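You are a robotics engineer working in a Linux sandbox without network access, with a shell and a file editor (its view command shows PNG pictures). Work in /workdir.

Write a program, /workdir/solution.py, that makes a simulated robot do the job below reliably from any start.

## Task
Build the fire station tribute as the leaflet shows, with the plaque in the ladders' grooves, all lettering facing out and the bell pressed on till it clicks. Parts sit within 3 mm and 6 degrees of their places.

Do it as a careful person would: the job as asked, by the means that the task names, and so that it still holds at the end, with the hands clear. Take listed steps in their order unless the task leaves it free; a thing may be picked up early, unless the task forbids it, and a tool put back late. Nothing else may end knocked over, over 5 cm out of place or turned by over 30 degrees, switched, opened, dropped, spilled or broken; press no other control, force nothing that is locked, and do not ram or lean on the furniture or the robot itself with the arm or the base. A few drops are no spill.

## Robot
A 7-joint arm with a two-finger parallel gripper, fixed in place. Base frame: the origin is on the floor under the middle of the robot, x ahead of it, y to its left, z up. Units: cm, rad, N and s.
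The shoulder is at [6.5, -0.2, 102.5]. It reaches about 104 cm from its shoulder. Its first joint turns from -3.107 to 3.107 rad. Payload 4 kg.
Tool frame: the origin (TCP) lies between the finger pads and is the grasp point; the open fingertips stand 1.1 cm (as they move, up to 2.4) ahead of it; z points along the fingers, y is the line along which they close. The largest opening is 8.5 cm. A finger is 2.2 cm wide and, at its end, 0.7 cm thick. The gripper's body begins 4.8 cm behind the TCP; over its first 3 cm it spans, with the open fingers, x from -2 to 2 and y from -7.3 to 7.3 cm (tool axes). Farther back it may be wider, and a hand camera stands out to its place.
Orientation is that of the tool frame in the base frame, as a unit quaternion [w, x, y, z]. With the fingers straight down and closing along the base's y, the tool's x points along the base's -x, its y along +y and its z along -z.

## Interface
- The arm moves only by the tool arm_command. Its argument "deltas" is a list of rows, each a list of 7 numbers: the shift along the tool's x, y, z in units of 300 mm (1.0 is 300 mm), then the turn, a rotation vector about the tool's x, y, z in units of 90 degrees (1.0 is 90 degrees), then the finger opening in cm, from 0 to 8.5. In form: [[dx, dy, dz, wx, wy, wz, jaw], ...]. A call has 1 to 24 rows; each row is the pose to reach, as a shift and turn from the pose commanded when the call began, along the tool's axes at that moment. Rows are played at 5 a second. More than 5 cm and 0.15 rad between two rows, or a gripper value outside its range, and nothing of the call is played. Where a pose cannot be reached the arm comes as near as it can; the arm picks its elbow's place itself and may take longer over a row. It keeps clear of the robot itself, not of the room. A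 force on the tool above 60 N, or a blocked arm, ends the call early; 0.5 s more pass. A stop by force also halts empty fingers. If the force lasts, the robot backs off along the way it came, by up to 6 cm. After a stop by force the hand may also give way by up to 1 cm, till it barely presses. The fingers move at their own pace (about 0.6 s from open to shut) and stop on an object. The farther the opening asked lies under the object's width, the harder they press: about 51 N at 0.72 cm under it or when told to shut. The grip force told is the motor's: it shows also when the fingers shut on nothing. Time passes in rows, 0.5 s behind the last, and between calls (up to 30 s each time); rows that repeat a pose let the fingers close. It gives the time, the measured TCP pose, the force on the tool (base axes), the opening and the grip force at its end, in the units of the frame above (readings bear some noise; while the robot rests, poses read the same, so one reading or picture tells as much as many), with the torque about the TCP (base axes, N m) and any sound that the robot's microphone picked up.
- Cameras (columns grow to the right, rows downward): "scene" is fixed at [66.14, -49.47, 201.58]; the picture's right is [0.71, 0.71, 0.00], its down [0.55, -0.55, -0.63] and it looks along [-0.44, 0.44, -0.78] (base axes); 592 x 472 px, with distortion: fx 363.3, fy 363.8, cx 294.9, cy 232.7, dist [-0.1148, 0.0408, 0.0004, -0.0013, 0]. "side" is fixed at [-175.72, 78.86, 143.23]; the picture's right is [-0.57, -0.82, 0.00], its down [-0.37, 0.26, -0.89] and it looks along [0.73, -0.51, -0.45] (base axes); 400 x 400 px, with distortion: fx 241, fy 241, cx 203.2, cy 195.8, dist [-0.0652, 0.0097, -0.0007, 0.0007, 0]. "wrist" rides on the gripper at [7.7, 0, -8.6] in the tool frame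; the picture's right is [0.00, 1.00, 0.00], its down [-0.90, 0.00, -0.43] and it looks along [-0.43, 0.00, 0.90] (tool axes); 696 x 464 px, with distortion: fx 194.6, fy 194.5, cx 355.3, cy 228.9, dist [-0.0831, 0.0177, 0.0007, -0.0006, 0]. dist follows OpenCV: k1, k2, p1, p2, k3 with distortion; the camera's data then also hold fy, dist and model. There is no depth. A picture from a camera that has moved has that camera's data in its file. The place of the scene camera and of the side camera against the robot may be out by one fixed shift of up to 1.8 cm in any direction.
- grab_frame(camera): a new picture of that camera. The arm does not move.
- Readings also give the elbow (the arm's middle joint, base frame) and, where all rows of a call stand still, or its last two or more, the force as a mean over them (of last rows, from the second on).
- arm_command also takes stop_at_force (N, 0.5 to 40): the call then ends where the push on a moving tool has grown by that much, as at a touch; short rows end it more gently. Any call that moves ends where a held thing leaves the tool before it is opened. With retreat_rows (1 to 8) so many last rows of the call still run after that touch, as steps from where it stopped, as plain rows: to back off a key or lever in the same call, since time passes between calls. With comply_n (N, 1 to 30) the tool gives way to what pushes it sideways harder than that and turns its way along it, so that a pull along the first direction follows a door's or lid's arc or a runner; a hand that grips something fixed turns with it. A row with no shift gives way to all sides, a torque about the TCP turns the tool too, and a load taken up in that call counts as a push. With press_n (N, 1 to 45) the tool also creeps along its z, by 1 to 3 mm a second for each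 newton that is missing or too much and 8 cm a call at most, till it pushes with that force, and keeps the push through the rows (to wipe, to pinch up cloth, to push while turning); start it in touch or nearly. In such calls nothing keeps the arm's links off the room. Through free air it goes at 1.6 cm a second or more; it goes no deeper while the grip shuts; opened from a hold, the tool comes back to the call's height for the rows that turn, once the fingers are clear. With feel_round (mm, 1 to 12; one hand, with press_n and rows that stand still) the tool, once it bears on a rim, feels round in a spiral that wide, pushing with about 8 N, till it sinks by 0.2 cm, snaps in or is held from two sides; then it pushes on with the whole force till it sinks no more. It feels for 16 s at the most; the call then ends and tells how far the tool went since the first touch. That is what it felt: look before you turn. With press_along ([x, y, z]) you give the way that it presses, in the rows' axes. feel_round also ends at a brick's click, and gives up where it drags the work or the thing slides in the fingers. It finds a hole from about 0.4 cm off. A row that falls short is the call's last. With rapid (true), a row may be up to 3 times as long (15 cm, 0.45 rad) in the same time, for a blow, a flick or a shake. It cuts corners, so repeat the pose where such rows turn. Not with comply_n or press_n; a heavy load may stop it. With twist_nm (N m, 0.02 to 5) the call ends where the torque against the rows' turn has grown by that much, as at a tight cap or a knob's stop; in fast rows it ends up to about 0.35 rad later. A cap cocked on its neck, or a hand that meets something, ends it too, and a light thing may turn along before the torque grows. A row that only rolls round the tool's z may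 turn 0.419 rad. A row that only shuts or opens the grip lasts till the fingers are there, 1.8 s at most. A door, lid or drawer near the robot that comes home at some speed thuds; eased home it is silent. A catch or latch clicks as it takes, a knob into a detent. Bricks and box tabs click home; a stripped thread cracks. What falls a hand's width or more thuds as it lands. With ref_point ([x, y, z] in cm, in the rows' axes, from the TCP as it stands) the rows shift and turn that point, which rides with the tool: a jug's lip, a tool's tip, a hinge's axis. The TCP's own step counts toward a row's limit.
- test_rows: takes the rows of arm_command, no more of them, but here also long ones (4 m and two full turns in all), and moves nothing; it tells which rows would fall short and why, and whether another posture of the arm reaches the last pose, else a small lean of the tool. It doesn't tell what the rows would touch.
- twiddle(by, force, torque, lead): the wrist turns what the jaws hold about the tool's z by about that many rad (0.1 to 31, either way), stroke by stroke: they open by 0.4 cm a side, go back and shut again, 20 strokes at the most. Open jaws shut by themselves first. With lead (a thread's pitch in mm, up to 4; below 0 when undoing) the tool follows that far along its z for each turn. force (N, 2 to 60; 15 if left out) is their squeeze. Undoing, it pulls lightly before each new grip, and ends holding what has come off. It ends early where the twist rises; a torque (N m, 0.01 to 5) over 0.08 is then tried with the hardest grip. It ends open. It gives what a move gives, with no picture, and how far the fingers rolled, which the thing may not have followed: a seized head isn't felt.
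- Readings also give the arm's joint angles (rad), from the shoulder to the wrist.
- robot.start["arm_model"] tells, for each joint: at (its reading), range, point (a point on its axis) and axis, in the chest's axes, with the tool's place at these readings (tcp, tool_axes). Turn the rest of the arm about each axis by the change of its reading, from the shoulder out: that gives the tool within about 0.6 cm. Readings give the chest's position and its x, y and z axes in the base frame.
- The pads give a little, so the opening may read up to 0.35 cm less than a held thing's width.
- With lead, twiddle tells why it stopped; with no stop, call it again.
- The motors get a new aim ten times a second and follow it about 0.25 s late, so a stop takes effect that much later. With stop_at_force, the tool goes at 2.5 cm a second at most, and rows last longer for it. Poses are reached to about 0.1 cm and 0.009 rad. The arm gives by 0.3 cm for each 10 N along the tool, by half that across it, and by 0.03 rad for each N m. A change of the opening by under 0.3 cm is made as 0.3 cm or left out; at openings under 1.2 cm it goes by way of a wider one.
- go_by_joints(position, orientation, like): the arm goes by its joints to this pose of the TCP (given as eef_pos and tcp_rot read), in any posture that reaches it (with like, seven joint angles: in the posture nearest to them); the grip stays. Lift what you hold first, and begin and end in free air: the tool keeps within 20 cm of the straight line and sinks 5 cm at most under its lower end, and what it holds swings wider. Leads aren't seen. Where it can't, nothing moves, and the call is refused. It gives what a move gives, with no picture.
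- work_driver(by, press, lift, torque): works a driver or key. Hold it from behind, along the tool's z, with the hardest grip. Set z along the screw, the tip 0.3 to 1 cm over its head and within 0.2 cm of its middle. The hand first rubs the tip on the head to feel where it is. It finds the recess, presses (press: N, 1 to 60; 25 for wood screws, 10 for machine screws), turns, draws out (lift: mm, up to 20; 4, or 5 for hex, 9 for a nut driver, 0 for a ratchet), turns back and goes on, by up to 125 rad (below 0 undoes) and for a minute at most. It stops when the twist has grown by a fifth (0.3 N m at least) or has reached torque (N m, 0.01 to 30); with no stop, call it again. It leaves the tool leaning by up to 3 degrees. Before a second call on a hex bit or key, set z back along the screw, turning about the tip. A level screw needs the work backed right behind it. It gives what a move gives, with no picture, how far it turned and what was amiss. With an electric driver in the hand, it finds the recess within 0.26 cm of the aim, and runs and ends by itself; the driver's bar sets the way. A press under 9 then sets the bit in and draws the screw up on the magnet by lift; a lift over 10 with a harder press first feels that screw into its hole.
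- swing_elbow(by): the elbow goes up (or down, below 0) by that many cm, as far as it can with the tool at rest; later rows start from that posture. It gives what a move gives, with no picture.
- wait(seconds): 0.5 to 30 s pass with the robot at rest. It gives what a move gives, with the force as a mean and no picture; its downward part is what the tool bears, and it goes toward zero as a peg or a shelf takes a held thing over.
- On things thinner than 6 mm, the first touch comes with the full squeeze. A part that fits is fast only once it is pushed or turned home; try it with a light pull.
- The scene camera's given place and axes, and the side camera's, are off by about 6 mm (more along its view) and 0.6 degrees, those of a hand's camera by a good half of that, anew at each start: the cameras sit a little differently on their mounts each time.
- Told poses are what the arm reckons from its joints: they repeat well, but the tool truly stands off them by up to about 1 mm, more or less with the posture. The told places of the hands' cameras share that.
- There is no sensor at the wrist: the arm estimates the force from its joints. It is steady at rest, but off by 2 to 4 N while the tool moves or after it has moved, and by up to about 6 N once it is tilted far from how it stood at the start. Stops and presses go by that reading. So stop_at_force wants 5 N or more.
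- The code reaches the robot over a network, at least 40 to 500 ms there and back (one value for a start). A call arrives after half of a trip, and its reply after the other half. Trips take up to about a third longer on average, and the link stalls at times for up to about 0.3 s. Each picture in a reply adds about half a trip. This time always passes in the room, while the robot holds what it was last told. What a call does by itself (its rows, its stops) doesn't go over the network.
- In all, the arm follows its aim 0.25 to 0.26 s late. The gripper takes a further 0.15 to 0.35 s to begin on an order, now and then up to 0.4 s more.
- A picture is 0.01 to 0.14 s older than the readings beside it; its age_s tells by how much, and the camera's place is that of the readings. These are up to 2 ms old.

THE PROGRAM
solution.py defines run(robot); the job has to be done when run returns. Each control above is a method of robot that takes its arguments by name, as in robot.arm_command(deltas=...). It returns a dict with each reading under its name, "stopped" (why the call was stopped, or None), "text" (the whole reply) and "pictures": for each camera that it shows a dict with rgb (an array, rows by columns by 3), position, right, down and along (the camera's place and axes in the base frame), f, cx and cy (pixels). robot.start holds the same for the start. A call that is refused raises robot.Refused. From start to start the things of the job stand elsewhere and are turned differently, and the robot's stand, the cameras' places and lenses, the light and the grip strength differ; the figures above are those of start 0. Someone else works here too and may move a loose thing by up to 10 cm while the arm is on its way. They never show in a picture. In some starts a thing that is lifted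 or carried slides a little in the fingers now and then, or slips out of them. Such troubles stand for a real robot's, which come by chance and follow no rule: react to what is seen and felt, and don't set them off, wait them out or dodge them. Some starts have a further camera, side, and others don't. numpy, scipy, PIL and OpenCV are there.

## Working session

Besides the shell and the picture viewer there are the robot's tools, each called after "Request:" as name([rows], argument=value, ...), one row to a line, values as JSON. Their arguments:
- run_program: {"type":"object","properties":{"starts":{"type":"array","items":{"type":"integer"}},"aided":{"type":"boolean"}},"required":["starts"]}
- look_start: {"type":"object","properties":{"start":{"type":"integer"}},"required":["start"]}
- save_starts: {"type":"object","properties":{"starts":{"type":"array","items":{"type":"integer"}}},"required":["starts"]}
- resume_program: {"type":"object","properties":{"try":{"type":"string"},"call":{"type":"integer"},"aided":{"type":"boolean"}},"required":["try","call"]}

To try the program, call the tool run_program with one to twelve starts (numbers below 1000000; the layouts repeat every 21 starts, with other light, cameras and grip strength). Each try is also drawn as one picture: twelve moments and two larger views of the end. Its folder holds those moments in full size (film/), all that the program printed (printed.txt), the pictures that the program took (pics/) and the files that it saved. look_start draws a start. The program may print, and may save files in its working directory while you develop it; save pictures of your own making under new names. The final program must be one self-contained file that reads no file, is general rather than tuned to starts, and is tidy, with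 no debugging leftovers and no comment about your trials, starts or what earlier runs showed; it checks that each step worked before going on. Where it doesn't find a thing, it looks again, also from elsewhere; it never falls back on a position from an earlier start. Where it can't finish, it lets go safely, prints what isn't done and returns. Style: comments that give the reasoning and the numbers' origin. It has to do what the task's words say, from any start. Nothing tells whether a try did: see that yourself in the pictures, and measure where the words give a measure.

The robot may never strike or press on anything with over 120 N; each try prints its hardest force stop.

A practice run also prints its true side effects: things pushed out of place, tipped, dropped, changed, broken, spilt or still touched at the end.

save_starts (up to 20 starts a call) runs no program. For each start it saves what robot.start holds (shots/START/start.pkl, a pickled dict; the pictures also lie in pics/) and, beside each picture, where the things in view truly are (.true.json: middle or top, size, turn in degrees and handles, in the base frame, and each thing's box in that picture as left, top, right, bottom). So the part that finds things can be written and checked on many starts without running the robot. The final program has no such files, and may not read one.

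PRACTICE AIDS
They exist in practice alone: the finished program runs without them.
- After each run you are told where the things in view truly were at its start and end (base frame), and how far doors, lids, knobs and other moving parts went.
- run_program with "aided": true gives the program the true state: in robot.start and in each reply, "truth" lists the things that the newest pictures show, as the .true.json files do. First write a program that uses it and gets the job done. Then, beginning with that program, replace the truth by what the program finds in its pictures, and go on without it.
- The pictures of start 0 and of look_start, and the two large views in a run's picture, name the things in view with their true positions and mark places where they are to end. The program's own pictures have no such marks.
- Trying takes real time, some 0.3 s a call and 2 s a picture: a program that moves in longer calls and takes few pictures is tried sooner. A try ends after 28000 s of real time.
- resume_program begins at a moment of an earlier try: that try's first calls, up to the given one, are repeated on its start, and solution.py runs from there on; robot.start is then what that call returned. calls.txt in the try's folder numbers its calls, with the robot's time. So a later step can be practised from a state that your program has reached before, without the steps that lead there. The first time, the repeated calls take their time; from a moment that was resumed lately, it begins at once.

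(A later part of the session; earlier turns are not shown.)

```bash
cd /workdir && sed -n 1110,1680p /tmp/final.py
```

```text
def best_views(views, point, count):
    """The nearest views that show the point."""
    shown = [view for view in views if votes([view], point[None, None], [])[1][0, 0] > 0.5]
    return sorted(shown, key=lambda view: norm(view.eye - point))[:count]


# ---------------------------------------------------------------------------------------------
# The bench: where everything is
# ---------------------------------------------------------------------------------------------

LEVEL = [0.3, 0.3, 0, 0, 0, 8]                  # how a fit may move a part that lies flat
ANYHOW = [0.3, 0.3, 0.2, 6, 6, 8]               # and one that may lean
SLOTTED = [0.15, 0.15, 0.1, 4, 4, 4]            # and one that leans on its foot in a slot
SLAB_TURNS = [SAME, rot_x(180), rot_y(180), rot_z(180)]
SURE = 0.38                                     # right shapes meet 0.45 to 0.8 of their edges


class Bench:
    """What is known of the base, the stands and the parts."""

    def __init__(self, base):
        self.base, self.board = base, base @ shift(0, -4)
        self.parts = kit()
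        # The leaflet's left end, right end and foot; till it is measured, all behind the board.
        self.leaflet = -50, 50, 17.5

    def things(self, *but):
        """Everything on the board but those parts, as (shape, pose)."""
        return ([(BASE, self.base)]
                + [(p.stand, p.stand_pose) for p in self.parts if p.stand_pose is not None]
                + [(p.shape, p.pose) for p in self.parts if p.pose is not None and p not in but])

    def missing(self):
        return [part for part in self.parts if part.pose is None]

    def blockers(self, *but):
        return np.concatenate([apply(pose, shape.triangles) for shape, pose in self.things(*but)])

    def gaps(self, points, *but):
        """How far each point lies from the table, the board and all on it but those parts."""
        gaps = points[:, 2] - self.board[2, 3] - TABLE
        # The board's height is known best, and a touch does it no harm, so it gets less margin.
        for shape, pose in [(BOARD, shift(z=-0.06) @ self.board), *self.things(*but)]:
            local = apply(inv(pose), points)
            near = ((local > shape.corners.min(0) - 2) & (local < shape.corners.max(0) + 2)).all(1)
            if near.any():
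                gaps[near] = np.minimum(gaps[near], shape.outside(local[near]))
        return gaps

    def clearance(self, points, slack, *but):
        """How near the points come to anything but those parts."""
        (x, y, z), (left, right, foot) = apply(inv(self.board), points).T, self.leaflet
        # The leaflet leans back by 36 degrees.
        paper = np.maximum.reduce([0.81 * (foot - y) + 0.58 * (z + 0.6), left - x, x - right])
        return (np.minimum(self.gaps(points, *but), paper) - slack).min()

    def measure_leaflet(self, views):
        """The paper is the one wide patch on the table behind the board."""
        x, y = np.meshgrid(np.arange(-50, 50, 0.5), np.arange(17.5, 26, 0.25))
        table = apply(self.board, np.stack([x, y, np.full_like(x, TABLE)], -1))
        paper = (votes(views, table, ["any"])[0][0] > 0.6).astype(np.uint8)
        paper = cv2.morphologyEx(paper, cv2.MORPH_OPEN, np.ones((5, 17), np.uint8)) > 0
        if paper.any(0).sum() * 0.5 > 25:
            # Shade may hide an end, so the sheet is given an A3 page's 42 cm from either.
            left, right = x[paper].min(), x[paper].max()
            self.leaflet = min(left, right - 42) - 1, max(right, left + 42) + 1, y[paper].min() - 1

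    def home(self, part):
        return self.base @ part.home

    def seats(self, part):
        """The slots that the part goes into, as (pose, depth), its own place first."""
        seats = [(self.home(part), part.depth)]
        if part.stand is not None:
            seats += [(p.stand_pose, p.stand.corners[:, 2].max()) for p in self.parts
                      if p.stand is part.stand and p.stand_pose is not None]
        return seats

    def seat_of(self, part, pose):
        """The slot that the part stands in when so posed, whichever way round or up, or None."""
        ends = apply(pose, [[0, 0, 0], [0, 0, part.size[2]]])
        return next((seat for seat in self.seats(part) if abs(pose[2, 2]) > 0.95
                     and norm(ends - seat[0][:3, 3]).min() < 0.5), None)

    def in_place(self, part):
        """The task allows 3 mm and 6 degrees; a third of that is left for the camera's error."""
        if part.pose is None:
            return False
        home = self.home(part)
        pose = min((part.pose @ twin for twin in part.twins), key=lambda p: distance(p, home)[1])
        turned = np.degrees(np.arccos(np.clip(pose[2, 2], -1, 1)))
        if part.shape is not BELL:
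            turned = distance(pose, home)[1]
        return norm(apply(pose, part.middle) - apply(home, part.middle)) < 0.22 and turned < 4

    def astray(self, part):
        """Whether the part lies on the base, but not in its slot."""
        return (part.pose is not None and self.on_base(part.centre)
                and self.seat_of(part, part.pose) is None)

    def topmost(self, part):
        """The part, or else what has to come off before it can be moved."""
        lock = part.lock
        on_base = lock and lock.pose is not None and self.on_base(lock.centre)
        return self.topmost(lock) if on_base and not self.astray(lock) else part

    def doubt(self):
        """Has every placed part looked at again, but for those that another locks in."""
        for part in [part for part in self.parts if not part.locked]:
            part.confirmed = False

    def flattened(self, part, pose):
        """The pose set flat on the surface or seat that it nearly lies on, or None."""
        up = pose[2, :3]
        axis = np.eye(3)[np.abs(up).argmax()] * np.sign(up[np.abs(up).argmax()])
        pose = pose @ part.turned(spin(np.degrees(np.cross(axis, up))))
        lowest = apply(inv(self.base) @ pose, part.shape.corners)[:, 2].min()
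        floors = np.array([0, TABLE, 1.2, TIER, part.home[2, 3]])
        drop = floors[np.abs(floors - lowest).argmin()] - lowest
        return shift(z=drop) @ pose if abs(drop) < 0.25 and axis @ up > 0.995 else None

    def refit(self, part, views, pose, blockers, slotted=False):
        """The pose refined: flat, unless a leaning pose meets clearly more of its edges."""
        pivot = shift(*apply(pose, [0, 0, 0] if slotted else part.middle))
        free, met = fit(views, part.shape, pose, SLOTTED if slotted else ANYHOW, (3, 2, 1.5, 1),
                        blockers, pivot)
        flats = [flat for flat in (self.flattened(part, free), self.flattened(part, pose))
                 if flat is not None]
        for flat in flats:
            level, level_met = fit(views, part.shape, flat, LEVEL, (2, 1, 1), blockers, pivot)
            if level_met > met - 0.1:
                return level, level_met
        return free, met - self.unlikely(part, free)

    def unlikely(self, part, pose):
        """What a fit loses if the part would hang in the air, or reach into what it lies on."""
        if self.seat_of(part, pose) is not None:
            return 0
        points = apply(pose, part.shape.skin(0.3))
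        afloat = ramp(self.clearance(points, 0, part), 0.3, 0.45)
        # The slots aren't cut out of the shapes, so what may lie in one is left out.
        for other in self.parts:
            for seat, depth in self.seats(other):
                local = apply(inv(seat), points)
                points = points[(other.shape.outside(local) > 0.15) | (local[:, 2] > depth)]
        return 0.15 * afloat + 0.45 * ramp(-self.gaps(points, part).min(initial=0), 0.25, 0.55)

    def move_base(self, pose):
        """Notes the base's new place on the board; what is on the base has gone along."""
        pose = shift(z=self.board[2, 3] - pose[2, 3]) @ pose
        for part in self.parts:
            if part.pose is not None and self.on_base(part.centre):
                part.pose = pose @ inv(self.base) @ part.pose
        self.base = pose

    def on_base(self, point):
        return norm((point - self.base[:3, 3])[:2]) < 8.7

    def anchor(self, views):
        """Follows the base, which is loose; False if no view shows it about where it was.

        Told poses are only good to 1 mm, so each view is then shifted till it agrees.
        """
        blockers = self.blockers()
        fits = [(view, *fit([view], BASE + POCKETS, self.base, [0.2, 0.2, 0.03, 0, 0, 0.5],
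                            (5, 3, 2, 1, 1), blockers)) for view in views]
        fits = [(view, pose) for view, pose, met in fits if met > SURE - 0.05]
        if fits:
            self.move_base(fits[-1][1])
        for view, pose in fits:
            view.camera = self.base @ inv(pose) @ view.camera
        return bool(fits)

    def ground(self, views, patch, *but):
        """The ground round a patch, with room for those parts, as the nearest views show it."""
        middle = patch.mean(0)
        near = best_views(views, apply(self.board, [*middle, 1]), 5)
        half = np.abs(patch - middle).max(0) + max([3] + [norm(p.size) / 2 + 0.7 for p in but])
        return Ground(near, self.board, self.things(*but), middle, half, 15) if near else None

    def surroundings(self, part, pose, radius):
        """A round patch about the place of the part in this pose."""
        rings = [polygon(r, 24) for r in np.linspace(0, radius, 8)]
        return apply(inv(self.board) @ pose, part.middle)[:2] + np.concatenate(rings)

    def shade(self, part, views, pose):
        """The share of the part, so posed, that shows its colour."""
        return tint(views, apply(pose, part.core), part.colour, self.blockers(part))[0]

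    def refined(self, part, views, pose):
        """The best fit about a rough pose: (pose, edges met)."""
        blockers, options, seat = self.blockers(part), [pose], self.seat_of(part, pose)
        if seat is None:
            patch = self.surroundings(part, pose, 2)
            ground = self.ground(views, patch, part)
            if ground:
                # What has fallen may have rolled on, or have been taken for the wrong side up.
                rests = [(inv(self.board) @ pose, 5)]
                rests += [(side, 2) for side in ANY_SIDE] * part.fallen
                for rest, count in rests:
                    guesses = ground.guesses(part, part.shape, patch, [rest], 0, count)
                    options += [guess for _, guess in guesses if part.apart(guess, pose) > 0.7]
        elif part.stand is not None:
            plumb = min((seat[0] @ part.turned(turn) for turn in SLAB_TURNS),
                        key=lambda option: distance(option, pose)[1])
            # A slot's play lets a tall part lean by up to 5 degrees and a plate by 12, and stay so.
            most = 12 if part.shape is PLATE else 5
            options += [shift(*seat[0][:3, 3]) @ spin(lean * seat[0][:3, 0])
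                        @ shift(*-seat[0][:3, 3]) @ plumb for lean in (-most, 0, most)]
        if part.shape is LADDER:
            alike = SLAB_TURNS if part.fallen else turns(180)
            options = [option @ part.turned(turn) for option, turn in product(options, alike)]
        pose, met = max((self.refit(part, views, option, blockers, seat is not None)
                         for option in options), key=lambda result: result[1])
        if part.shape is HYDRANT:
            pose, met = self.refit(part, views, caps_aligned(views, pose, blockers), blockers)
        if part.shape is PLAQUE and seat is not None and seat[1] == part.depth:
            # The grooves leave it no play, and so few edges show that a free fit may go astray.
            held, held_met = fit(views, PLAQUE, plumb, [0.03] * 3 + [0.2] * 3, (1.5, 1), blockers)
            if held_met > met - 0.08:
                pose, met = held, held_met
        if part.shape is BELL and pose[2, 2] < 0.9:
            pose = pose @ rot_z(heading(pose[2, :2]))       # its first grip is to lie level
        return pose, met

    def examine(self, part, views):
        """Refines the part's pose from close views; False if they don't show it there."""
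        pose, met = self.refined(part, views, part.pose)
        # Black hides the edges between a part's own faces, so the right colour counts as well.
        shade = self.shade(part, views, pose)
        if met + 0.2 * (shade - 0.5) < SURE:
            return False
        part.pose = self.right_way_round(part, pose, views) if part.lettered else pose
        return True

    def match(self, part, ground, patch, any_side):
        """The part's best fit on the patch: (hull score, edges met, pose)."""
        racked = part.stand is not None and part.stand_pose is None
        shape = part.shape + part.stand if racked else part.shape
        guesses = ground.guesses(part, shape, patch, [SAME], 0, 6)
        if any_side and not racked:
            guesses += (ground.guesses(part, shape, patch, ANY_SIDE, 0, 8)
                        + ground.guesses(part, shape, patch, ANY_SIDE, 45, 16))
        blockers, views, results = self.blockers(part), ground.views[:4], [(0, 0, None)]

        def attempt(score, pose):
            pose, met = (self.refit(part, views, pose, blockers) if any_side and not racked
                         else fit(views, shape, pose, LEVEL, (3, 2, 1), blockers))
            results.append((score, met, pose))
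            results.sort(key=lambda result: -result[1] - 0.2 * result[0])

        for score, pose in guesses:
            if score > max(0.2, max(score for score, _ in guesses) - 0.2):
                attempt(score, pose)
        # The hull is too coarse to tell a part's heading well, or one end from the other.
        for turn in (180, 20, -20, 0) if results[0][1] > 0.2 else ():
            score, _, pose = results[0]
            pivot = shift(*apply(pose, part.middle))
            attempt(score, pivot @ rot_z(turn) @ inv(pivot) @ pose)
        return results[0]

    def unexplained(self, views, on_board=True):
        """Patches that nothing known accounts for, on the board or within 9 cm of its ends."""
        return Ground(views, self.board, self.things(), (0, 0), (47, 20), 0).footprints(on_board)

    def candidates(self, views, patches, any_side):
        """Where missing parts may be, on the patches or in free slots: (part, ground, its fit)."""
        missing = self.missing()
        for patch in patches if missing else []:
            ground, fits = self.ground(views, patch), {}
            for part in missing if ground else []:
                if part.shape not in fits:
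                    fits[part.shape] = self.match(part, ground, patch, any_side)
                yield part, ground, fits[part.shape]
        for part in missing if any_side else []:
            for seat, _ in self.seats(part):
                taken = any(norm(pose[:3, 3] - seat[:3, 3]) < 1
                            for shape, pose in self.things() if shape is part.shape)
< truncated lines 280-293 >
                if merit > 0.66:
                    matches.append((merit, part, pose))
        for _, part, pose in sorted(matches, key=lambda match: -match[0]):
            taken = any(other.shape.outside(apply(inv(other.pose) @ pose, part.core)).min() < 0
                        for other in missing if other.pose is not None)
            if part.pose is None and not taken:
                part.pose, part.fallen = pose, part.fallen or any_side
                if part.stand is not None and part.stand_pose is None:
                    part.stand_pose = pose
        return any(part.pose is not None for part in missing)

    def forget_moved(self, views):
        """Gives up the parts in whose place the views show bare ground, and none of their edges."""
        for part in self.parts:
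            if part.pose is not None and not part.locked:
                blockers = self.blockers(part)
                shade, seen = tint(views, apply(part.pose, part.core), part.sign, blockers)
                # From afar, a thin part hardly stands out against the red base.
                if seen > 0.6 and shade < (0.1 if self.in_place(part) else 0.35):
                    near, tight = best_views(views, part.centre, 3), [0.05] * 3 + [1] * 3
                    if fit(near, part.shape, part.pose, tight, (1.5, 1), blockers)[1] < SURE:
                        part.lose()

    def right_way_round(self, part, pose, views):
        """Of a plate's four like poses, the one that has the lettering where it is seen."""
        poses = [pose @ part.turned(turn) for turn in turns(180)]
        faces = [lettering(views, part, option, self.blockers(part)) for option in poses]
        # A blank face's contrast is about 0.025 and a lettered one's over 0.06.
        front, back = (0.04 if face is None else face.std() for face in faces)
        side = int(back > 1.2 * front)
        pose, face = poses[side], faces[side]
        if face is not None and part.face is None:
            part.face = face
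        elif part.fallen:
            # It was first seen upright in its stand; only a fall can have turned it on its head.
            poses = pose, pose @ part.turned(rot_y(180))
            if face is not None:
                likeness = [cv2.matchTemplate(option, part.face[3:-3, 3:-3], cv2.TM_CCOEFF_NORMED)
                            for option in (face, face[::-1, ::-1].copy())]
                pose = poses[int(likeness[1].max() > likeness[0].max())]
            elif part.last is not None:
                # Lying on its face, it has most likely turned the shorter way.
                pose = min(poses, key=lambda option: distance(option, part.last)[1])
        return pose


# ---------------------------------------------------------------------------------------------
# Planning: how to hold a part, where to set it down on the way, and how to get there
# ---------------------------------------------------------------------------------------------

# Costs only rank the choices; a lean of 30 degrees counts about 1.
# With its camera on the low side the hand can lean by 30 degrees only, so standing a fallen part
# up takes another 60 to the other side.
MOST_LEAN = 64
CARRY = 6.3                                     # clears the tallest loose part, wherever it is


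class Hold:
    """One way to hold a part; frame is the tool's pose in the part's frame.

    Without a grip, the pads meet the part wherever it is widest, and it may turn between them.
    A flush hold takes a thin part that lies flat, with no more than the pads' lowest corners.
    """

    def __init__(self, part, frame, width, cost, grip=None, flush=False):
        self.part, self.frame, self.width, self.cost = part, frame, width, cost
        self.grip, self.flush = grip, flush
        self.closed = round(width + 0.1, 1)
        # Open pads clear a face by 4.5 mm, and the bell's lip by 3.
        self.opening = round(max(self.closed, 2.6 * (part.shape is BELL)) + 0.8, 1)

    @cached_property
    def back(self):
        """How far back along the tool the open fingers are clear of the part."""
        return tip_ahead(self.opening) - apply(inv(self.frame), self.part.corners)[:, 2].min() + 0.9

    @cached_property
    def sound(self):
        """Whether the pads bear on enough of the patch, and the hand touches nothing else."""
        if self.grip and not self.flush:
            x, _, z = apply(inv(self.frame), self.grip.patch).T
            borne = np.mean((np.abs(x) < 1.1) & (np.abs(z - tip_ahead(self.closed) + 1.9) < 1.9))
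            if borne < min(0.3 / self.grip.area, 0.5):
                return False
        points, slack = hand_points(self.closed)
        return (self.part.shape.outside(apply(self.frame, points)) - slack / 2).min() > 0

    def centred(self, pose):
        """The part's pose in the tool once the pads have centred and squared it."""
        if self.grip is None:
            return pose
        faces = pose @ self.grip.frame
        spot = apply(faces, apply(inv(faces), [0, 0, tip_ahead(self.closed) - 0.4]) * [1, 0, 1])
        turn = np.degrees(np.cross(faces[:3, 1], [0, np.sign(faces[1, 1]), 0]))
        if self.part.shape in (HYDRANT, BELL):
            turn[2] = 0                         # a round part isn't turned by the pads
        return shift(spot[0], 0, spot[2]) @ spin(turn) @ shift(*-spot) @ pose


@lru_cache(None)
def holds(part):
    """The ways to hold the part, cheapest first: straight from above, deep, by the first grip."""
    found = []
    for grip, lean, flip in product(part.grips, (-8, 8, *range(-180, 180, 15)), (0, 180)):
        turn, tip = rot_y(lean) @ DOWN @ rot_z(flip), tip_ahead(grip.width)
        sideways, _, ahead = (grip.frame @ turn)[1, :3].round(3)
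        for rank, aim in enumerate(grip.aims):
            cost = grip.cost + 0.035 * min(abs(lean), 90) + 0.1 * rank
            found += [Hold(part, aim @ turn @ shift(z=past - tip), grip.width,
                           cost - (0.3 if past > 0 else 1.5) * past, grip)
                      for past in np.arange(grip.deepest, -0.9, -0.25)]
            if part.size[1] < 0.6 and abs(ahead) > 0.45 and abs(aim[1, 3]) < 0.01:
                # The pads' lowest corners stop 0.7 mm short of the face on which the part lies.
                corner = shift(y=np.sign(ahead) * (part.size[1] / 2 - 0.07)) @ aim @ turn
                found.append(Hold(part, corner @ shift(-1.1 * np.sign(sideways * ahead), 0, -tip),
                                  grip.width, cost - 0.2, grip, flush=True))
    return sorted(found, key=lambda hold: hold.cost)


def pinches(part):
    """Holds from above for the part just as it lies, by any two opposite spots; the best first."""
    skin, found = apply(part.pose, part.shape.skin(0.15)), []
    for yaw, lean in product(range(0, 180, 10), (0, -10, 10, -22, 22)):
        tool = shift(*part.centre) @ rot_z(yaw) @ rot_y(lean) @ DOWN
        local = apply(inv(tool), skin)
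        for x in np.arange(local[:, 0].min(), local[:, 0].max() + 0.3, 0.6):
            strip = local[np.abs(local[:, 0] - x) < 1.1]
            for depth in np.arange(0.3, 3, 0.15):
                tip = strip[:, 2].min() + depth
                # What only the pads' rims would meet doesn't count as held.
                inside = strip[strip[:, 2] < tip]
                borne = inside[(inside[:, 2] < tip - 0.15) & (np.abs(inside[:, 0] - x) < 0.9)]
                low, high = inside[:, 1].min(), inside[:, 1].max()
                left, right = borne[borne[:, 1] < low + 0.08], borne[borne[:, 1] > high - 0.08]
                if not (len(left) and len(right) and 0.3 < high - low < OPEN - 1):
                    continue
                # The line between the two spots must lie well inside the pads' cone of friction.
                skew = norm((left.mean(0) - right.mean(0))[[0, 2]]) / (high - low)
                if skew < 0.45:
                    frame = tool @ shift(x, (low + high) / 2, tip - tip_ahead(high - low))
                    cost = (3 * skew + 0.02 * abs(lean) + 0.15 * abs(x) - 0.8 * min(depth, 1)
                            + 0.15 * (high - low) + 2 / np.sqrt(min(len(left), len(right))))
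                    found += [Hold(part, inv(part.pose) @ frame @ flip, high - low, cost)
                              for flip in turns(180)]
    return sorted(found, key=lambda hold: hold.cost)


class Station:
    """A pose in which the part can be let go, and how deep it sits there.

    A part that is let go aslant goes on to another station by itself.
    """

    def __init__(self, pose, depth=0.0, stand=None, final=False, toll=0.0, then=None, shunned=()):
        self.pose, self.depth, self.stand, self.final = pose, depth, stand, final
        self.toll, self.then, self.shunned = toll, then or self, shunned
        self.tried = {}

    def room(self, bench, hold):
        """How far the hand stays from everything else when it holds the part here, or -1."""
        tool = self.pose @ hold.frame
        if -tool[2, 2] < np.cos(np.radians(MOST_LEAN)):
            return -1
        before, above = tool @ shift(z=-hold.back), shift(z=self.depth + 0.9) @ tool
        if not (hold.sound and all(map(within_reach, (tool, before, above)))):
            return -1
        least = np.inf
        for pose, gap in ((tool, hold.closed), (tool, hold.opening), (before, hold.opening)):
            points, slack = hand_points(gap)
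            least = min(least, bench.clearance(apply(pose, points), slack, hold.part))
            if least < 0.12:
                return -1
        return least

    def cost(self, bench, hold):
        """What the hold costs here: tight places, a lean, a wound wrist and past failures count."""
        if hold not in self.tried:
            room, tool = self.room(bench, hold), self.pose @ hold.frame
            self.tried[hold] = np.inf if room < 0 else (
                0.3 * max(0, 0.4 - room) + 1 + tool[2, 2] + 0.1 * (unfold(tool)[5] / 150) ** 2
                + 0.2 * (not within_reach(tool, 3))
                + 0.6 * sum(np.less(distance(tool, old), (1.2, 12)).all() for old in self.shunned))
        return self.tried[hold]


def best_hold(bench, options, start, end, limit=np.inf):
    """The cheapest of the holds that serves at both stations, if under the limit: (cost, hold)."""
    best = limit, None
    for hold in options:
        # A seat is tight, so the hold counts double there.
        own = hold.cost * (2 if end.final else 1) + end.toll
        if own >= best[0]:
            break
        if own + start.cost(bench, hold) < best[0]:
            cost = own + start.cost(bench, hold) + end.cost(bench, hold)
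            best = min(best, (cost, hold), key=lambda entry: entry[0])
    return best


def free_spot(bench, part, near):
    """A roomy place for the part on the board, at an easy distance from the robot."""
    spots = apply(bench.board, [(x, y, 0) for x in range(-31, 32, 2) for y in range(-11, 8, 2)])
    others = np.concatenate([apply(pose, shape.skin(1.0)) for shape, pose in bench.things(part)])
    room = norm(spots[:, None, :2] - others[:, :2]).min(1)
    worth = (np.minimum(room, 8) - 0.08 * np.abs(norm(spots[:, :2] - SHOULDER[:2]) - 52)
             - 0.02 * norm(spots - near))
    return spots[worth.argmax()]


def resting(part, turned, spot):
    """The pose in which the part, turned so, touches the board with its middle over the spot."""
    pose = shift(*-apply(turned, part.middle)) @ turned
    return shift(*spot - UP * apply(pose, part.shape.corners)[:, 2].min()) @ pose


def on_board(part, rest, spot, step=90):
    """The poses in which the part touches the board at the spot, turned so but for its heading."""
    level = rot_z(heading(spot - SHOULDER) - heading(rest[:3, int(abs(rest[2, 0]) > 0.7)]))
    return [resting(part, turn @ level @ rest, spot) for turn in turns(step)]


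def aslant(part, rest, other, angle, spot):
    """Stations from which the part falls on to the rest: it leans by the angle towards another."""
    tilt = spin(angle * unit(np.cross(other[2, :3], rest[2, :3])))
    return [Station(pose, toll=0.5, then=Station(resting(part, pose @ inv(tilt), spot)))
            for pose in on_board(part, rest @ tilt, spot)]


def stopovers(bench, part):
    """Where the part may be set down on the way: its slots, and the board, any way round."""
    seats, spot = bench.seats(part), free_spot(bench, part, part.centre)
    stations = [Station(seats[0][0] @ rot_z(180), part.depth)] if part.shape is LADDER else []
    for pose, depth in seats[1:]:
        if bench.clearance(apply(pose, part.core[part.core[:, 2] > depth + 0.3]), 0, part) > 0.1:
            stations += [Station(pose @ turn, depth, part.stand) for turn in turns(180)]
    # What came to lie some other way, such as a round part on its side, will lie so again.
    other_way = all(rest[2, :3] @ part.pose[2, :3] < 0.9 for rest in part.rests)
    for rest in part.rests + [part.pose] * other_way:
        # A part that needs a stand topples at a touch on the bare board.
        toll = 1.5 * (part.stand is not None and abs(rest[2, 2]) > 0.5)
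        stations += [Station(pose, toll=toll) for pose in on_board(part, rest, spot)]
        if part.slant and abs(rest[2, 2]) < 0.6:
            stations += aslant(part, SAME, rest, part.slant, spot)
            if part.pose[2, 2] < -0.6:
                stations += aslant(part, rest, part.pose, 30, spot)
    return stations


def first_leg(bench, part, start):
    """The first leg of the cheapest way to the part's place: (hold, station), or None.

    Setting the part down costs 2.5, as much as a hold that leans by 35 degrees at the seat.
    """
    twins = part.twins if len(part.twins) < 4 else turns(90)
    goals = [Station(bench.home(part) @ twin, part.depth, final=True) for twin in twins]
    # A part that lies askew is known less well, so it is first set down and looked at again.
    askew = not start.depth and np.abs(part.pose[2, :3]).max() < 0.99
    least, best, layer, stations = np.inf, None, [(0.0, start, None)], None
    for leg in range(4):
        for (spent, here, first), goal in product(layer, goals if leg or not askew else []):
            cost, hold = best_hold(bench, holds(part), here, goal, least - spent)
            if hold:
                least, best = spent + cost, first or (hold, goal)
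        layer = [entry for entry in layer if entry[0] + 2.5 < least]
        if not layer or leg == 3:
            break
        stations, reached = stations or stopovers(bench, part), []
        for there in stations:
            way = least, None, None
            for spent, here, first in layer:
                cost, hold = best_hold(bench, holds(part), here, there, way[0] - spent - 2.5)
                if hold:
                    way = spent + cost + 2.5, there.then, first or (hold, there)
            reached.append(way)
        layer = sorted((way for way in reached if way[1]), key=lambda way: way[0])
    return best
```

```bash
cd /workdir && sed -n 1680,2241p /tmp/final.py
```

```text
def fetch(bench, part, start, options):
    """The cheapest leg by one of the holds out of the way, if possible on to a rest; or None."""
    as_it_lies = on_board(part, part.pose, free_spot(bench, part, part.centre))
    least, leg = np.inf, None
    for there in [*stopovers(bench, part), *(Station(pose, toll=1) for pose in as_it_lies)]:
        # Only what comes out of a slot is held exactly enough to go straight into a stand.
        fitting = not there.depth or (start.depth and there.stand)
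        cost, hold = best_hold(bench, options if fitting else [], start, there, least)
        if hold:
            least, leg = cost, (hold, there)
    return leg


def blocked(bench, part):
    """Whether the hand has no room at the part's place."""
    goal = Station(bench.home(part), part.depth)
    return all(goal.room(bench, hold) < 0 for hold in holds(part))


def plan(bench, part, aside):
    """The next pick, towards the part's place or just aside: (hold, from, to), or None.

    A part that no proper hold fits where it lies, or that they keep failing on, is pinched.
    """
    if not aside and blocked(bench, part):
        return None
    seat = bench.seat_of(part, part.pose)
    start = Station(part.pose, seat[1] if seat else 0.0, shunned=part.shunned)
    leg = fetch(bench, part, start, holds(part)) if aside else first_leg(bench, part, start)
    if leg is None or (len(part.shunned) % 4 == 3 and not seat):
        usable = (hold for hold in pinches(part) if start.cost(bench, hold) < np.inf)
        leg = fetch(bench, part, start, list(islice(usable, 80))) or leg
    return leg and (leg[0], start, leg[1])


def obstacle(bench, part):
    """The neighbour that is most in the hand's way at the part, or at its place; or None."""
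    at_place = not bench.astray(part) and blocked(bench, part)
    spot = apply(bench.home(part) if at_place else part.pose, part.middle)

    def margin(other):
        # The hand widens upwards, at about 45 degrees.
        offsets = apply(other.pose, other.core) - spot
        return (norm(offsets[:, :2]) - np.clip(offsets[:, 2], 0, 6)).min()

    def rank(other):
        # What has been built is undone last.
        return margin(other) + 3 * bench.in_place(other) + 3 * (bench.topmost(other) is not other)

    return min((other for other in bench.parts if other is not part and other.pose is not None
                and margin(other) < 4), key=rank, default=None)


def route(bench, start, goal, gap, jaw, held):
    """Corners of a free way for the tool: up, across and down, as low as is safe; or None.

    On the way across, the opening goes from gap to jaw.  held is None, or a part and its pose in
    the tool frame.
    """
    carried = apply(held[1], held[0].shape.skin(0.4)) if held else np.zeros((0, 3))
    leaving, crossing, arriving = (
        (np.r_[points, carried], np.r_[slack, np.zeros(len(carried))])
        for points, slack in (hand_points(gap), hand_points(gap, jaw), hand_points(jaw)))

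    def room(pose, hand):
        return bench.clearance(apply(pose, hand[0]), hand[1], *held[:1] if held else ())

    def free(a, b, hand, least):
        return all(within_reach(pose, 0) and room(pose, hand) > least
                   for pose in between(a, b, 1.5))

    def raised(pose, level):
        lowest = apply(pose, crossing[0])[:, 2].min() - bench.base[2, 3]
        return pose if lowest > level else drawn_in(shift(z=level - lowest) @ pose)

    # At its ends the way may be as tight as they are.
    first, last = min(room(start, leaving), 0.7) - 0.1, min(room(goal, arriving), 0.7) - 0.1
    if distance(start, goal)[0] < 3 and free(start, goal, crossing, min(first, last)):
        return [goal]
    for level in np.arange(CARRY, 26, 1.5):
        up, over = raised(start, level), raised(goal, level)
        if (up is None or over is None or not free(start, up, leaving, first)
                or not free(goal, over, arriving, last)):
            continue
        least = 0.9
        if level > 22:
            least = min(least, room(up, crossing) - 0.1, room(over, crossing) - 0.1)
        halfway = drawn_in(fold((unfold(up) + unfold(over)) / 2))
        for corners in [[up, over]] + [[up, halfway, over]] * (halfway is not None):
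            if all(free(a, b, crossing, least) for a, b in zip(corners, corners[1:])):
                return corners + [goal]
    return None


# ---------------------------------------------------------------------------------------------
# The work
# ---------------------------------------------------------------------------------------------

ROUNDS = 250                                    # each looks at a part; a smooth job takes 35
PICKS = 18                                      # for one part; after a fall it may need five
# Points round the 76 x 33 cm board, from above which every place on it shows from several sides.
SURVEY = ((0, -13), (-15, -13), (-32, -12), (-34, 8), (-14, 11), (14, 11), (34, 8), (32, -12),
          (15, -13))
# The slots leave under 1 mm of play, so tries round a missed one lie about that far apart.  Their
# x points to the robot, since the arm drifts outwards by a third of a millimetre on its way down.
HOPS = np.r_[[(0, 0)], polygon(0.1, 4)[[0, 2, 1, 3]], polygon(0.19, 8)] + (0.035, 0)


class Stuck(Exception):
    """The job can't go on; the text tells why."""


class Worker:
    """Looks, picks and places.  held is the part in the fingers and grasp its pose in the tool."""

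    def __init__(self, arm, bench, offset):
        self.arm, self.bench, self.offset = arm, bench, offset
        self.held = self.grasp = None
        self.clicked = False
        self.random = np.random.default_rng(0)

    # Going about and looking

    def look(self):
        view = self.arm.picture()
        view.camera = view.told @ self.offset
        view.layers = classify(view, self.bench.board)
        return view

    def rise(self, height):
        """Straight up, till the tool is at least that high over the board."""
        arm, level = self.arm, self.bench.board[2, 3] + height
        arm.move(drawn_in(shift(z=max(0, level - arm.aim[2, 3])) @ arm.aim))

    def travel(self, goal, jaw=None, feeling=True):
        """Goes to the pose by a free way; False if there is none, or the arm didn't get there.

        The fingers go to a new opening once they are up.  The way down ends at a touch, since
        something may have been put there, or the held part may have slid down.
        """
        arm = self.arm
        gap = round(min(max(arm.gap, 0), OPEN), 1)
        corners = route(self.bench, arm.aim, goal, gap, jaw or gap,
                        self.held and (self.held, self.grasp))
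        if corners is None:
            return False
        if jaw is not None and abs(jaw - arm.jaw) > 0.05:
            if len(corners) > 1 and not arm.move(corners.pop(0), stride=3.0):
                return False
            arm.jaw = jaw
        if not feeling:
            return arm.move(*corners, stride=3.0)
        return ((len(corners) < 2 or arm.move(*corners[:-1], stride=3.0))
                and arm.move(goal, stride=1.5, stop_at_force=12))

    def look_from(self, eye, yaw):
        """A picture from above that point, as low as is safe, or None."""
        points, slack = hand_points(0.0, OPEN)
        for height in np.arange(11, 22, 1.5):
            pose = drawn_in(shift(*eye[:2], self.bench.board[2, 3] + height) @ rot_z(yaw)
                            @ shift(-MOUNT[0, 3]) @ DOWN)
            if pose is not None and self.bench.clearance(apply(pose, points), slack) > 1.2:
                return self.look() if self.travel(pose, OPEN, feeling=False) else None
        return None

    def look_at(self, point, sides):
        """Pictures of the point from 11 cm to each of those sides (headings), the nearer first."""
        views, outward = [], heading(point - SHOULDER)
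        for side in sorted(wrap(np.array(sides) - outward),
                           key=lambda side: abs(side - unfold(self.arm.aim)[5])):
            # Where the wrist can't face the point, the camera looks past the outside of a finger.
            roll = side if abs(side) < 135 else side - 70 * np.sign(side)
            view = self.look_from(point + apply(rot_z(outward + side), [11, 0, 0]), outward + roll)
            if view is not None:
                views.append(view)
        return views

    def follow_base(self, views):
        """False if the views don't show the base in its place; it is then found anew."""
        bench = self.bench
        if bench.anchor(views):
            return True
        self.rise(24)
        base = find_base(self.arm, [bench.base[:3, 3]], bench.board[2, 3] + 24)
        if base is None:
            raise Stuck("can't find the base any more")
        bench.move_base(base)
        bench.anchor([self.look()])
        return False

    def survey(self, first=False):
        """Looks over the whole board, and finds the parts that are missing or have moved."""
        arm, bench = self.arm, self.bench
        # Not everything is known now, so the hand stays well over all that is.
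        top = max(apply(pose, shape.corners)[:, 2].max() for shape, pose in bench.things())
        height, views = max(15.5, top - bench.board[2, 3] + 5.5), []
        self.rise(height)
        arm.jaw = OPEN
        for spot in SURVEY:
            # Later rounds look from slightly other places, past what may have hidden a part.
            x, y, roll = self.random.uniform(-1, 1, 3) * [3, 3, 20] * (not first)
            arm.move(look_pose(apply(bench.board, [spot[0] + x, spot[1] + y, 0]), height, roll))
            views.append(self.look())
        if first:
            bench.measure_leaflet(views)
            while bench.identify(views, bench.unexplained(views), False):
                pass
        else:
            self.follow_base(best_views(views, bench.base[:3, 3], 2))
            bench.forget_moved(views)
        for on_board in (True, False):
            if bench.missing():
                bench.identify(views, bench.unexplained(views, on_board), True)
        # What lies on top of something else leaves no patch of its own.
        bench.identify(views, [bench.surroundings(part, part.last, 6) for part in bench.missing()
                               if part.last is not None], True)

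    def inspect(self, part, turn):
        """Looks at the part from two sides, and checks that its neighbours are still there."""
        bench = self.bench
        if part.pose is None:
            return False
        front = heading(-part.pose[:3, 1 if abs(part.pose[2, 1]) < 0.7 else 0]) + turn
        views = self.look_at(part.centre, (front, front + 180))
        if views and bench.on_base(part.centre) and not self.follow_base(views):
            return False
        if not views or not bench.examine(part, views):
            part.miss()
        bench.forget_moved(views)
        return part.pose is not None

    def locate(self, part, side=1):
        """Confirms the part's pose from close by; what isn't where it was is searched for."""
        bench = self.bench
        for turn in (35, -35, 65, -65, 10):
            missing = len(bench.missing())
            if self.inspect(part, side * turn) and len(bench.missing()) == missing:
                return
            self.survey()
        if not self.inspect(part, 35):
            raise Stuck(f"can't find the {part.name}")

    # Picking

    def take(self, hold, depth):
        """Closes on the part and lifts it out of that depth; False if it isn't in the fingers."""
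        arm, part = self.arm, hold.part
        # The force reads up to 4 N off while the tool moves, so no stop is set under 6 N.
        if arm.move(part.pose @ hold.frame, stride=0.5, stop_at_force=8):
            arm.grip(0)
            # The pads give by up to 3 mm; a pinched part may also turn to a narrower side.
            least, most = (hold.width - 0.3, 0.25) if hold.grip else (0.25, 0.4)
            if least < arm.gap < hold.width + most:
                self.held, self.grasp = part, hold.centred(inv(arm.pose) @ part.pose)
                arm.span, part.pose = arm.gap, None
                arm.move(shift(z=depth + 0.9) @ arm.aim, stride=0.8)
                return True
            if arm.gap < 0.2:
                part.miss()
        self.release(hold)
        return False

    def pick(self, hold, station):
        """Goes to the part, makes sure of its place, and takes it."""
        arm, bench, part = self.arm, self.bench, hold.part
        back = shift(z=-hold.back)
        if not self.travel(part.pose @ hold.frame @ back, hold.opening):
            return False
        # Seen from here, the errors of the arm's posture drop out.  It may also have been moved.
        view, blockers = self.look(), bench.blockers(part)
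        flat = bench.flattened(part, part.pose) is not None
        pose, met = fit([view], part.shape, part.pose, np.array(LEVEL if flat else ANYHOW) / 4,
                        (4, 3, 2, 1), blockers, shift(*part.centre))
        if met < 0.3:
            part.miss()
        if met < 0.3 or part.apart(pose, part.pose) > 0.5:
            return False
        part.pose = pose
        if bench.on_base(part.centre):
            bench.doubt()
        arm.move(pose @ hold.frame @ back, stride=1.5)
        return self.take(hold, station.depth)

    def let_go(self, hold):
        if self.held:
            self.held.pose = self.held.last = self.arm.pose @ self.grasp
            self.held = self.arm.span = None
        self.arm.grip(hold.opening)

    def release(self, hold):
        self.let_go(hold)
        self.arm.move(self.arm.aim @ shift(z=-hold.back), stride=1.5)

    # Placing

    def tool_for(self, pose):
        """The tool pose that puts the held part in this pose."""
        return pose @ inv(self.grasp)

    def height(self, pose):
        """How far the held part's lowest point is over where it would be in this pose."""
        now, then = (apply(p, self.held.shape.corners)[:, 2].min()
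                     for p in (self.arm.pose @ self.grasp, pose))
        return now - then

    def settle(self, pose):
        """Brings the held part to the pose, sideways to a third of a millimetre; False if blocked.

        The motors move in steps of about 1 mm and half a degree, more than the slots' play.  Each
        new approach ends at another place between the steps, so it is made till one ends well.
        """
        arm, goal = self.arm, self.tool_for(pose)
        for attempt in range(16):
            wobble = self.random.uniform(-1, 1, 3) * [1.5, 1.5, 4]
            detour = [shift(z=0.7) @ goal @ spin(wobble)] if attempt else []
            if not arm.move(*detour, goal, stride=1.5) or self.height(pose) > 0.4:
                return False
            if norm((arm.pose @ self.grasp - pose)[:2, 3]) < 0.025 + 0.003 * attempt:
                break
        return True

    def lower(self, pose, beyond=0.15):
        """Straight down towards the pose, to a touch; tells how high the part still is."""
        arm = self.arm
        arm.move(shift(z=-self.height(pose) - beyond) @ arm.pose, stride=0.3, stop_at_force=6)
        return self.height(pose)

    def check_grasp(self, view):
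        """A part may lean by a degree or two between the pads, and may have slid down them."""
        shape = self.held.shape
        pose, met = fit([view], shape, view.tool @ self.grasp, [0, 0.04, 0, 1.5, 0, 0.7], (2, 1, 1),
                        frame=view.tool)
        # One picture hardly tells height from distance, so a slide is taken to go straight down.
        sunk, sunk_met = fit([view], shape, shift(z=-0.3) @ pose, [0, 0, 0.15, 0, 0, 0],
                             (3, 2, 1, 1))
        slide = pose[2, 3] - sunk[2, 3]
        if slide > 0.15 and sunk_met > met + 0.06:
            self.grasp = inv(view.tool) @ sunk
        elif met > SURE:
            self.grasp = inv(view.tool) @ pose

    def hover(self, station):
        """Carries the part over the slot, and looks how exactly the two lie."""
        bench = self.bench
        on_base = inv(bench.base) @ station.pose
        for _ in range(2):
            if not self.travel(self.tool_for(shift(z=station.depth + 0.9) @ station.pose)):
                return False
            view = self.look()
            self.check_grasp(view)
            # From here on, the part counts as a piece of the hand that hides what is behind it.
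            carried = apply(view.tool @ self.grasp, self.held.shape.triangles)
            view.fingers = np.r_[view.fingers, carried]
            if station.stand is not None:
                station.pose, _ = fit([view], station.stand, station.pose, [0.1, 0.1, 0, 0, 0, 1])
                return True
            found = self.follow_base([view])
            station.pose = bench.base @ on_base
            if found:
                return True
        return False

    def insert(self, station):
        """Lowers the part into its slot; where it meets the rim, it tries round it."""
        arm, depth = self.arm, station.depth
        # A stop well under the rim is the slot's floor, even if the part has slid a little.
        snug = min(depth - 0.22, 0.6)
        # Only a low slot is firm enough to be felt for.  That may drag the base, so it comes last.
        low = station.pose[2, 3] - self.bench.board[2, 3] + depth < TIER + 0.1
        inward = rot_z(heading(SHOULDER - station.pose[:3, 3]))
        for attempt, hop in enumerate(HOPS[:5] if low else HOPS):
            seat = shift(*apply(inward, [*hop, 0])) @ station.pose
            if not self.settle(shift(z=depth + 0.3) @ seat):
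                return False
            height = self.lower(seat)
            on_rim = snug < height and -0.25 < height - depth < 0.5
            if on_rim and low and attempt == 4:
                downwards = list(-arm.pose[2, :3])
                arm.play([arm.aim] * 2, press_n=10, feel_round=3, press_along=downwards)
                height = self.height(seat)
            if height < snug:
                return True
            arm.move(shift(z=max(0.3, depth + 0.5 - height)) @ arm.pose, stride=0.8)
            if not on_rim:
                break
        return False

    def set_down(self, hold, pose):
        """Stands the part on the bare board, turned as in the pose but for its heading."""
        bench, part = self.bench, self.held
        spot = free_spot(bench, part, self.arm.pose[:3, 3])
        places = [Station(resting(part, turn @ pose, spot)) for turn in turns(45)]
        place = min(places, key=lambda place: min(place.cost(bench, hold), 99)
                    + distance(self.tool_for(place.pose), self.arm.aim)[1] / 200)
        for _ in range(3):
            if self.travel(self.tool_for(shift(z=2) @ place.pose)):
                self.lower(place.pose, 1.5)
                return place.pose
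            self.arm.move(shift(z=2) @ self.arm.aim)
        raise Stuck(f"found no way to carry the {part.name}")

    def retake(self, hold, pose):
        """Takes the part afresh where it was set down, since it may have slid in the fingers.

        Let go, it settles flat, and the open fingers stay round it so that it can't topple.
        """
        part = self.held
        self.let_go(hold)
        view = self.look()
        part.pose = slid(view, part, pose)
        return self.take(hold, 0)

    def press(self, clicks):
        """Presses the bell on till a new click is heard, with 55 N at most, and eases off again.

        The arm gives by 2.5 mm for each 3 N or so, partly sideways, which is made up for.
        """
        arm = self.arm
        aim = start = arm.pose
        idle = arm.force[2]
        for _ in range(24):
            if arm.clicks > clicks:
                break
            aim = shift(*(start[:3, 3] - arm.pose[:3, 3])[:2], -0.25) @ aim
            arm.play([aim] * 3, loaded=True)
            if arm.stopped or arm.force[2] - idle > 52:
                break
        self.clicked = arm.clicks > clicks
        eased = shift(z=arm.pose[2, 3] - start[2, 3]) @ start
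        arm.play([*between(arm.aim, eased, 0.4), eased, eased], loaded=True)

    def place(self, hold, station):
        """Sets the part in at the station, or else down on the board."""
        part, clicks = self.held, self.arm.clicks
        for tries_left in (3, 2, 1, 0):
            if not station.depth:
                if self.travel(self.tool_for(shift(z=0.9) @ station.pose)):
                    self.lower(station.pose, 0.6)
                    self.release(hold)
                    part.pose = part.last = station.then.pose
                    return
            elif self.hover(station) and self.insert(station):
                if station.final and part.shape is BELL:
                    self.press(clicks)
                break
            if station.final:
                self.bench.doubt()
            pose = self.set_down(hold, station.pose)
            if tries_left and not self.retake(hold, pose):
                return
        self.release(hold)

    # The whole job

    def carry(self, hold, start, end):
        """One pick, which brings a part to its place or to a stop on the way there."""
        arm, bench, part = self.arm, self.bench, hold.part
        part.confirmed, part.picks = False, part.picks + 1
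        if part.picks > PICKS:
            raise Stuck(f"too many tries with the {part.name}")
        part.shunned.append(start.pose @ hold.frame)
        try:
            if self.pick(hold, start):
                part.shunned, part.absent = [], []
                self.place(hold, end)
        except Dropped:
            self.release(hold)
            part.lose()
            bench.doubt()
        # Leaning far can leave the elbow or the wrist wound up.
        if np.abs(arm.joints[[2, 4]]).max() > 45:
            arm.square_up(bench.board[2, 3] + 32)
        if part.pose is None:
            self.survey()

    def advance(self, part):
        """Moves the part on; if no pick fits, or they keep failing, neighbours go aside first."""
        bench = self.bench
        for _ in range(6):
            leg = plan(bench, part, bench.astray(part))
            hemmed_in = leg is None or len(part.shunned) > 4
            other = bench.topmost(hemmed_in and obstacle(bench, part) or part)
            if other is not part:
                if other.shape is BELL and self.done(other):
                    break                       # it would take the beam along
                self.locate(other)
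                leg, part.shunned = plan(bench, other, True), []
            if leg is None:
                break
            self.carry(*leg)
            if other is part:
                return
            self.locate(part)
        raise Stuck(f"found no way to move the {part.name}")

    def done(self, part):
        if part.shape is BELL:
            return self.clicked and self.bench.seat_of(part, part.pose) is not None
        return self.bench.in_place(part)

    def build(self):
        """Always works on the first part that hasn't been seen in its place, till none is left."""
        bench = self.bench
        for _ in range(ROUNDS):
            waiting = [part for part in bench.parts if not part.confirmed]
            if not waiting:
                return
            # What has fallen on to the base may hide or block the others, so it comes off first.
            part = next(filter(bench.astray, waiting), waiting[0])
            self.locate(part)
            if not self.done(part) and part.apart(part.pose, bench.home(part)) < 1.5:
                # It isn't pulled out again without a second look, from another side.
                self.locate(part, -1)
            part.confirmed = self.done(part)
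            if not part.confirmed:
                self.advance(part)
        raise Stuck("too many tries")

    def withdraw(self):
        """Puts down what is still held, right where it is, and takes the hand out of the way."""
        arm = self.arm
        if self.held:
            arm.span = None
            arm.move(shift(z=self.bench.board[2, 3] - arm.aim[2, 3]) @ arm.aim, stride=0.5,
                     stop_at_force=6)
            arm.grip(arm.gap + 1)
        self.rise(24)


def set_to_work(arm, pictures):
    """Finds the base and calibrates the hand camera on it."""
    arm.square_up(SHOULDER[2] + 7.5)            # above the shoulder, the hand is clear of the table
    hints = sorted((spot_base(View(picture)) for picture in pictures), key=lambda hint: -hint[0])
    spots, level = [pose[:3, 3] for score, pose in hints if score > 0.3], arm.pose[2, 3]
    for _ in range(3):
        base = find_base(arm, spots, level)
        if base is not None:
            offset, base, met = calibrate(calibration_views(arm, base), base)
            worker = Worker(arm, Bench(base), offset)
            if met > 0.45:                      # a right calibration meets about 0.6 of the edges
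                return worker
            worker.rise(24)
    return None


def run(robot):
    worker = set_to_work(Arm(robot), robot.start["pictures"].values())
    if worker is None:
        print("Nothing is built: can't find the base.")
        return
    try:
        worker.survey(first=True)
        worker.build()
        # Later steps may have disturbed earlier ones, so these are looked at once more.
        worker.bench.doubt()
        worker.build()
        print("The tribute is built.")
    except Exception as reason:                 # whatever it is, the hand must let go and clear
        left = [part.name for part in worker.bench.parts if not part.confirmed]
        print(f"Stopped: {reason}. Not done, or not checked: {', '.join(left)}.")
    worker.withdraw()
```

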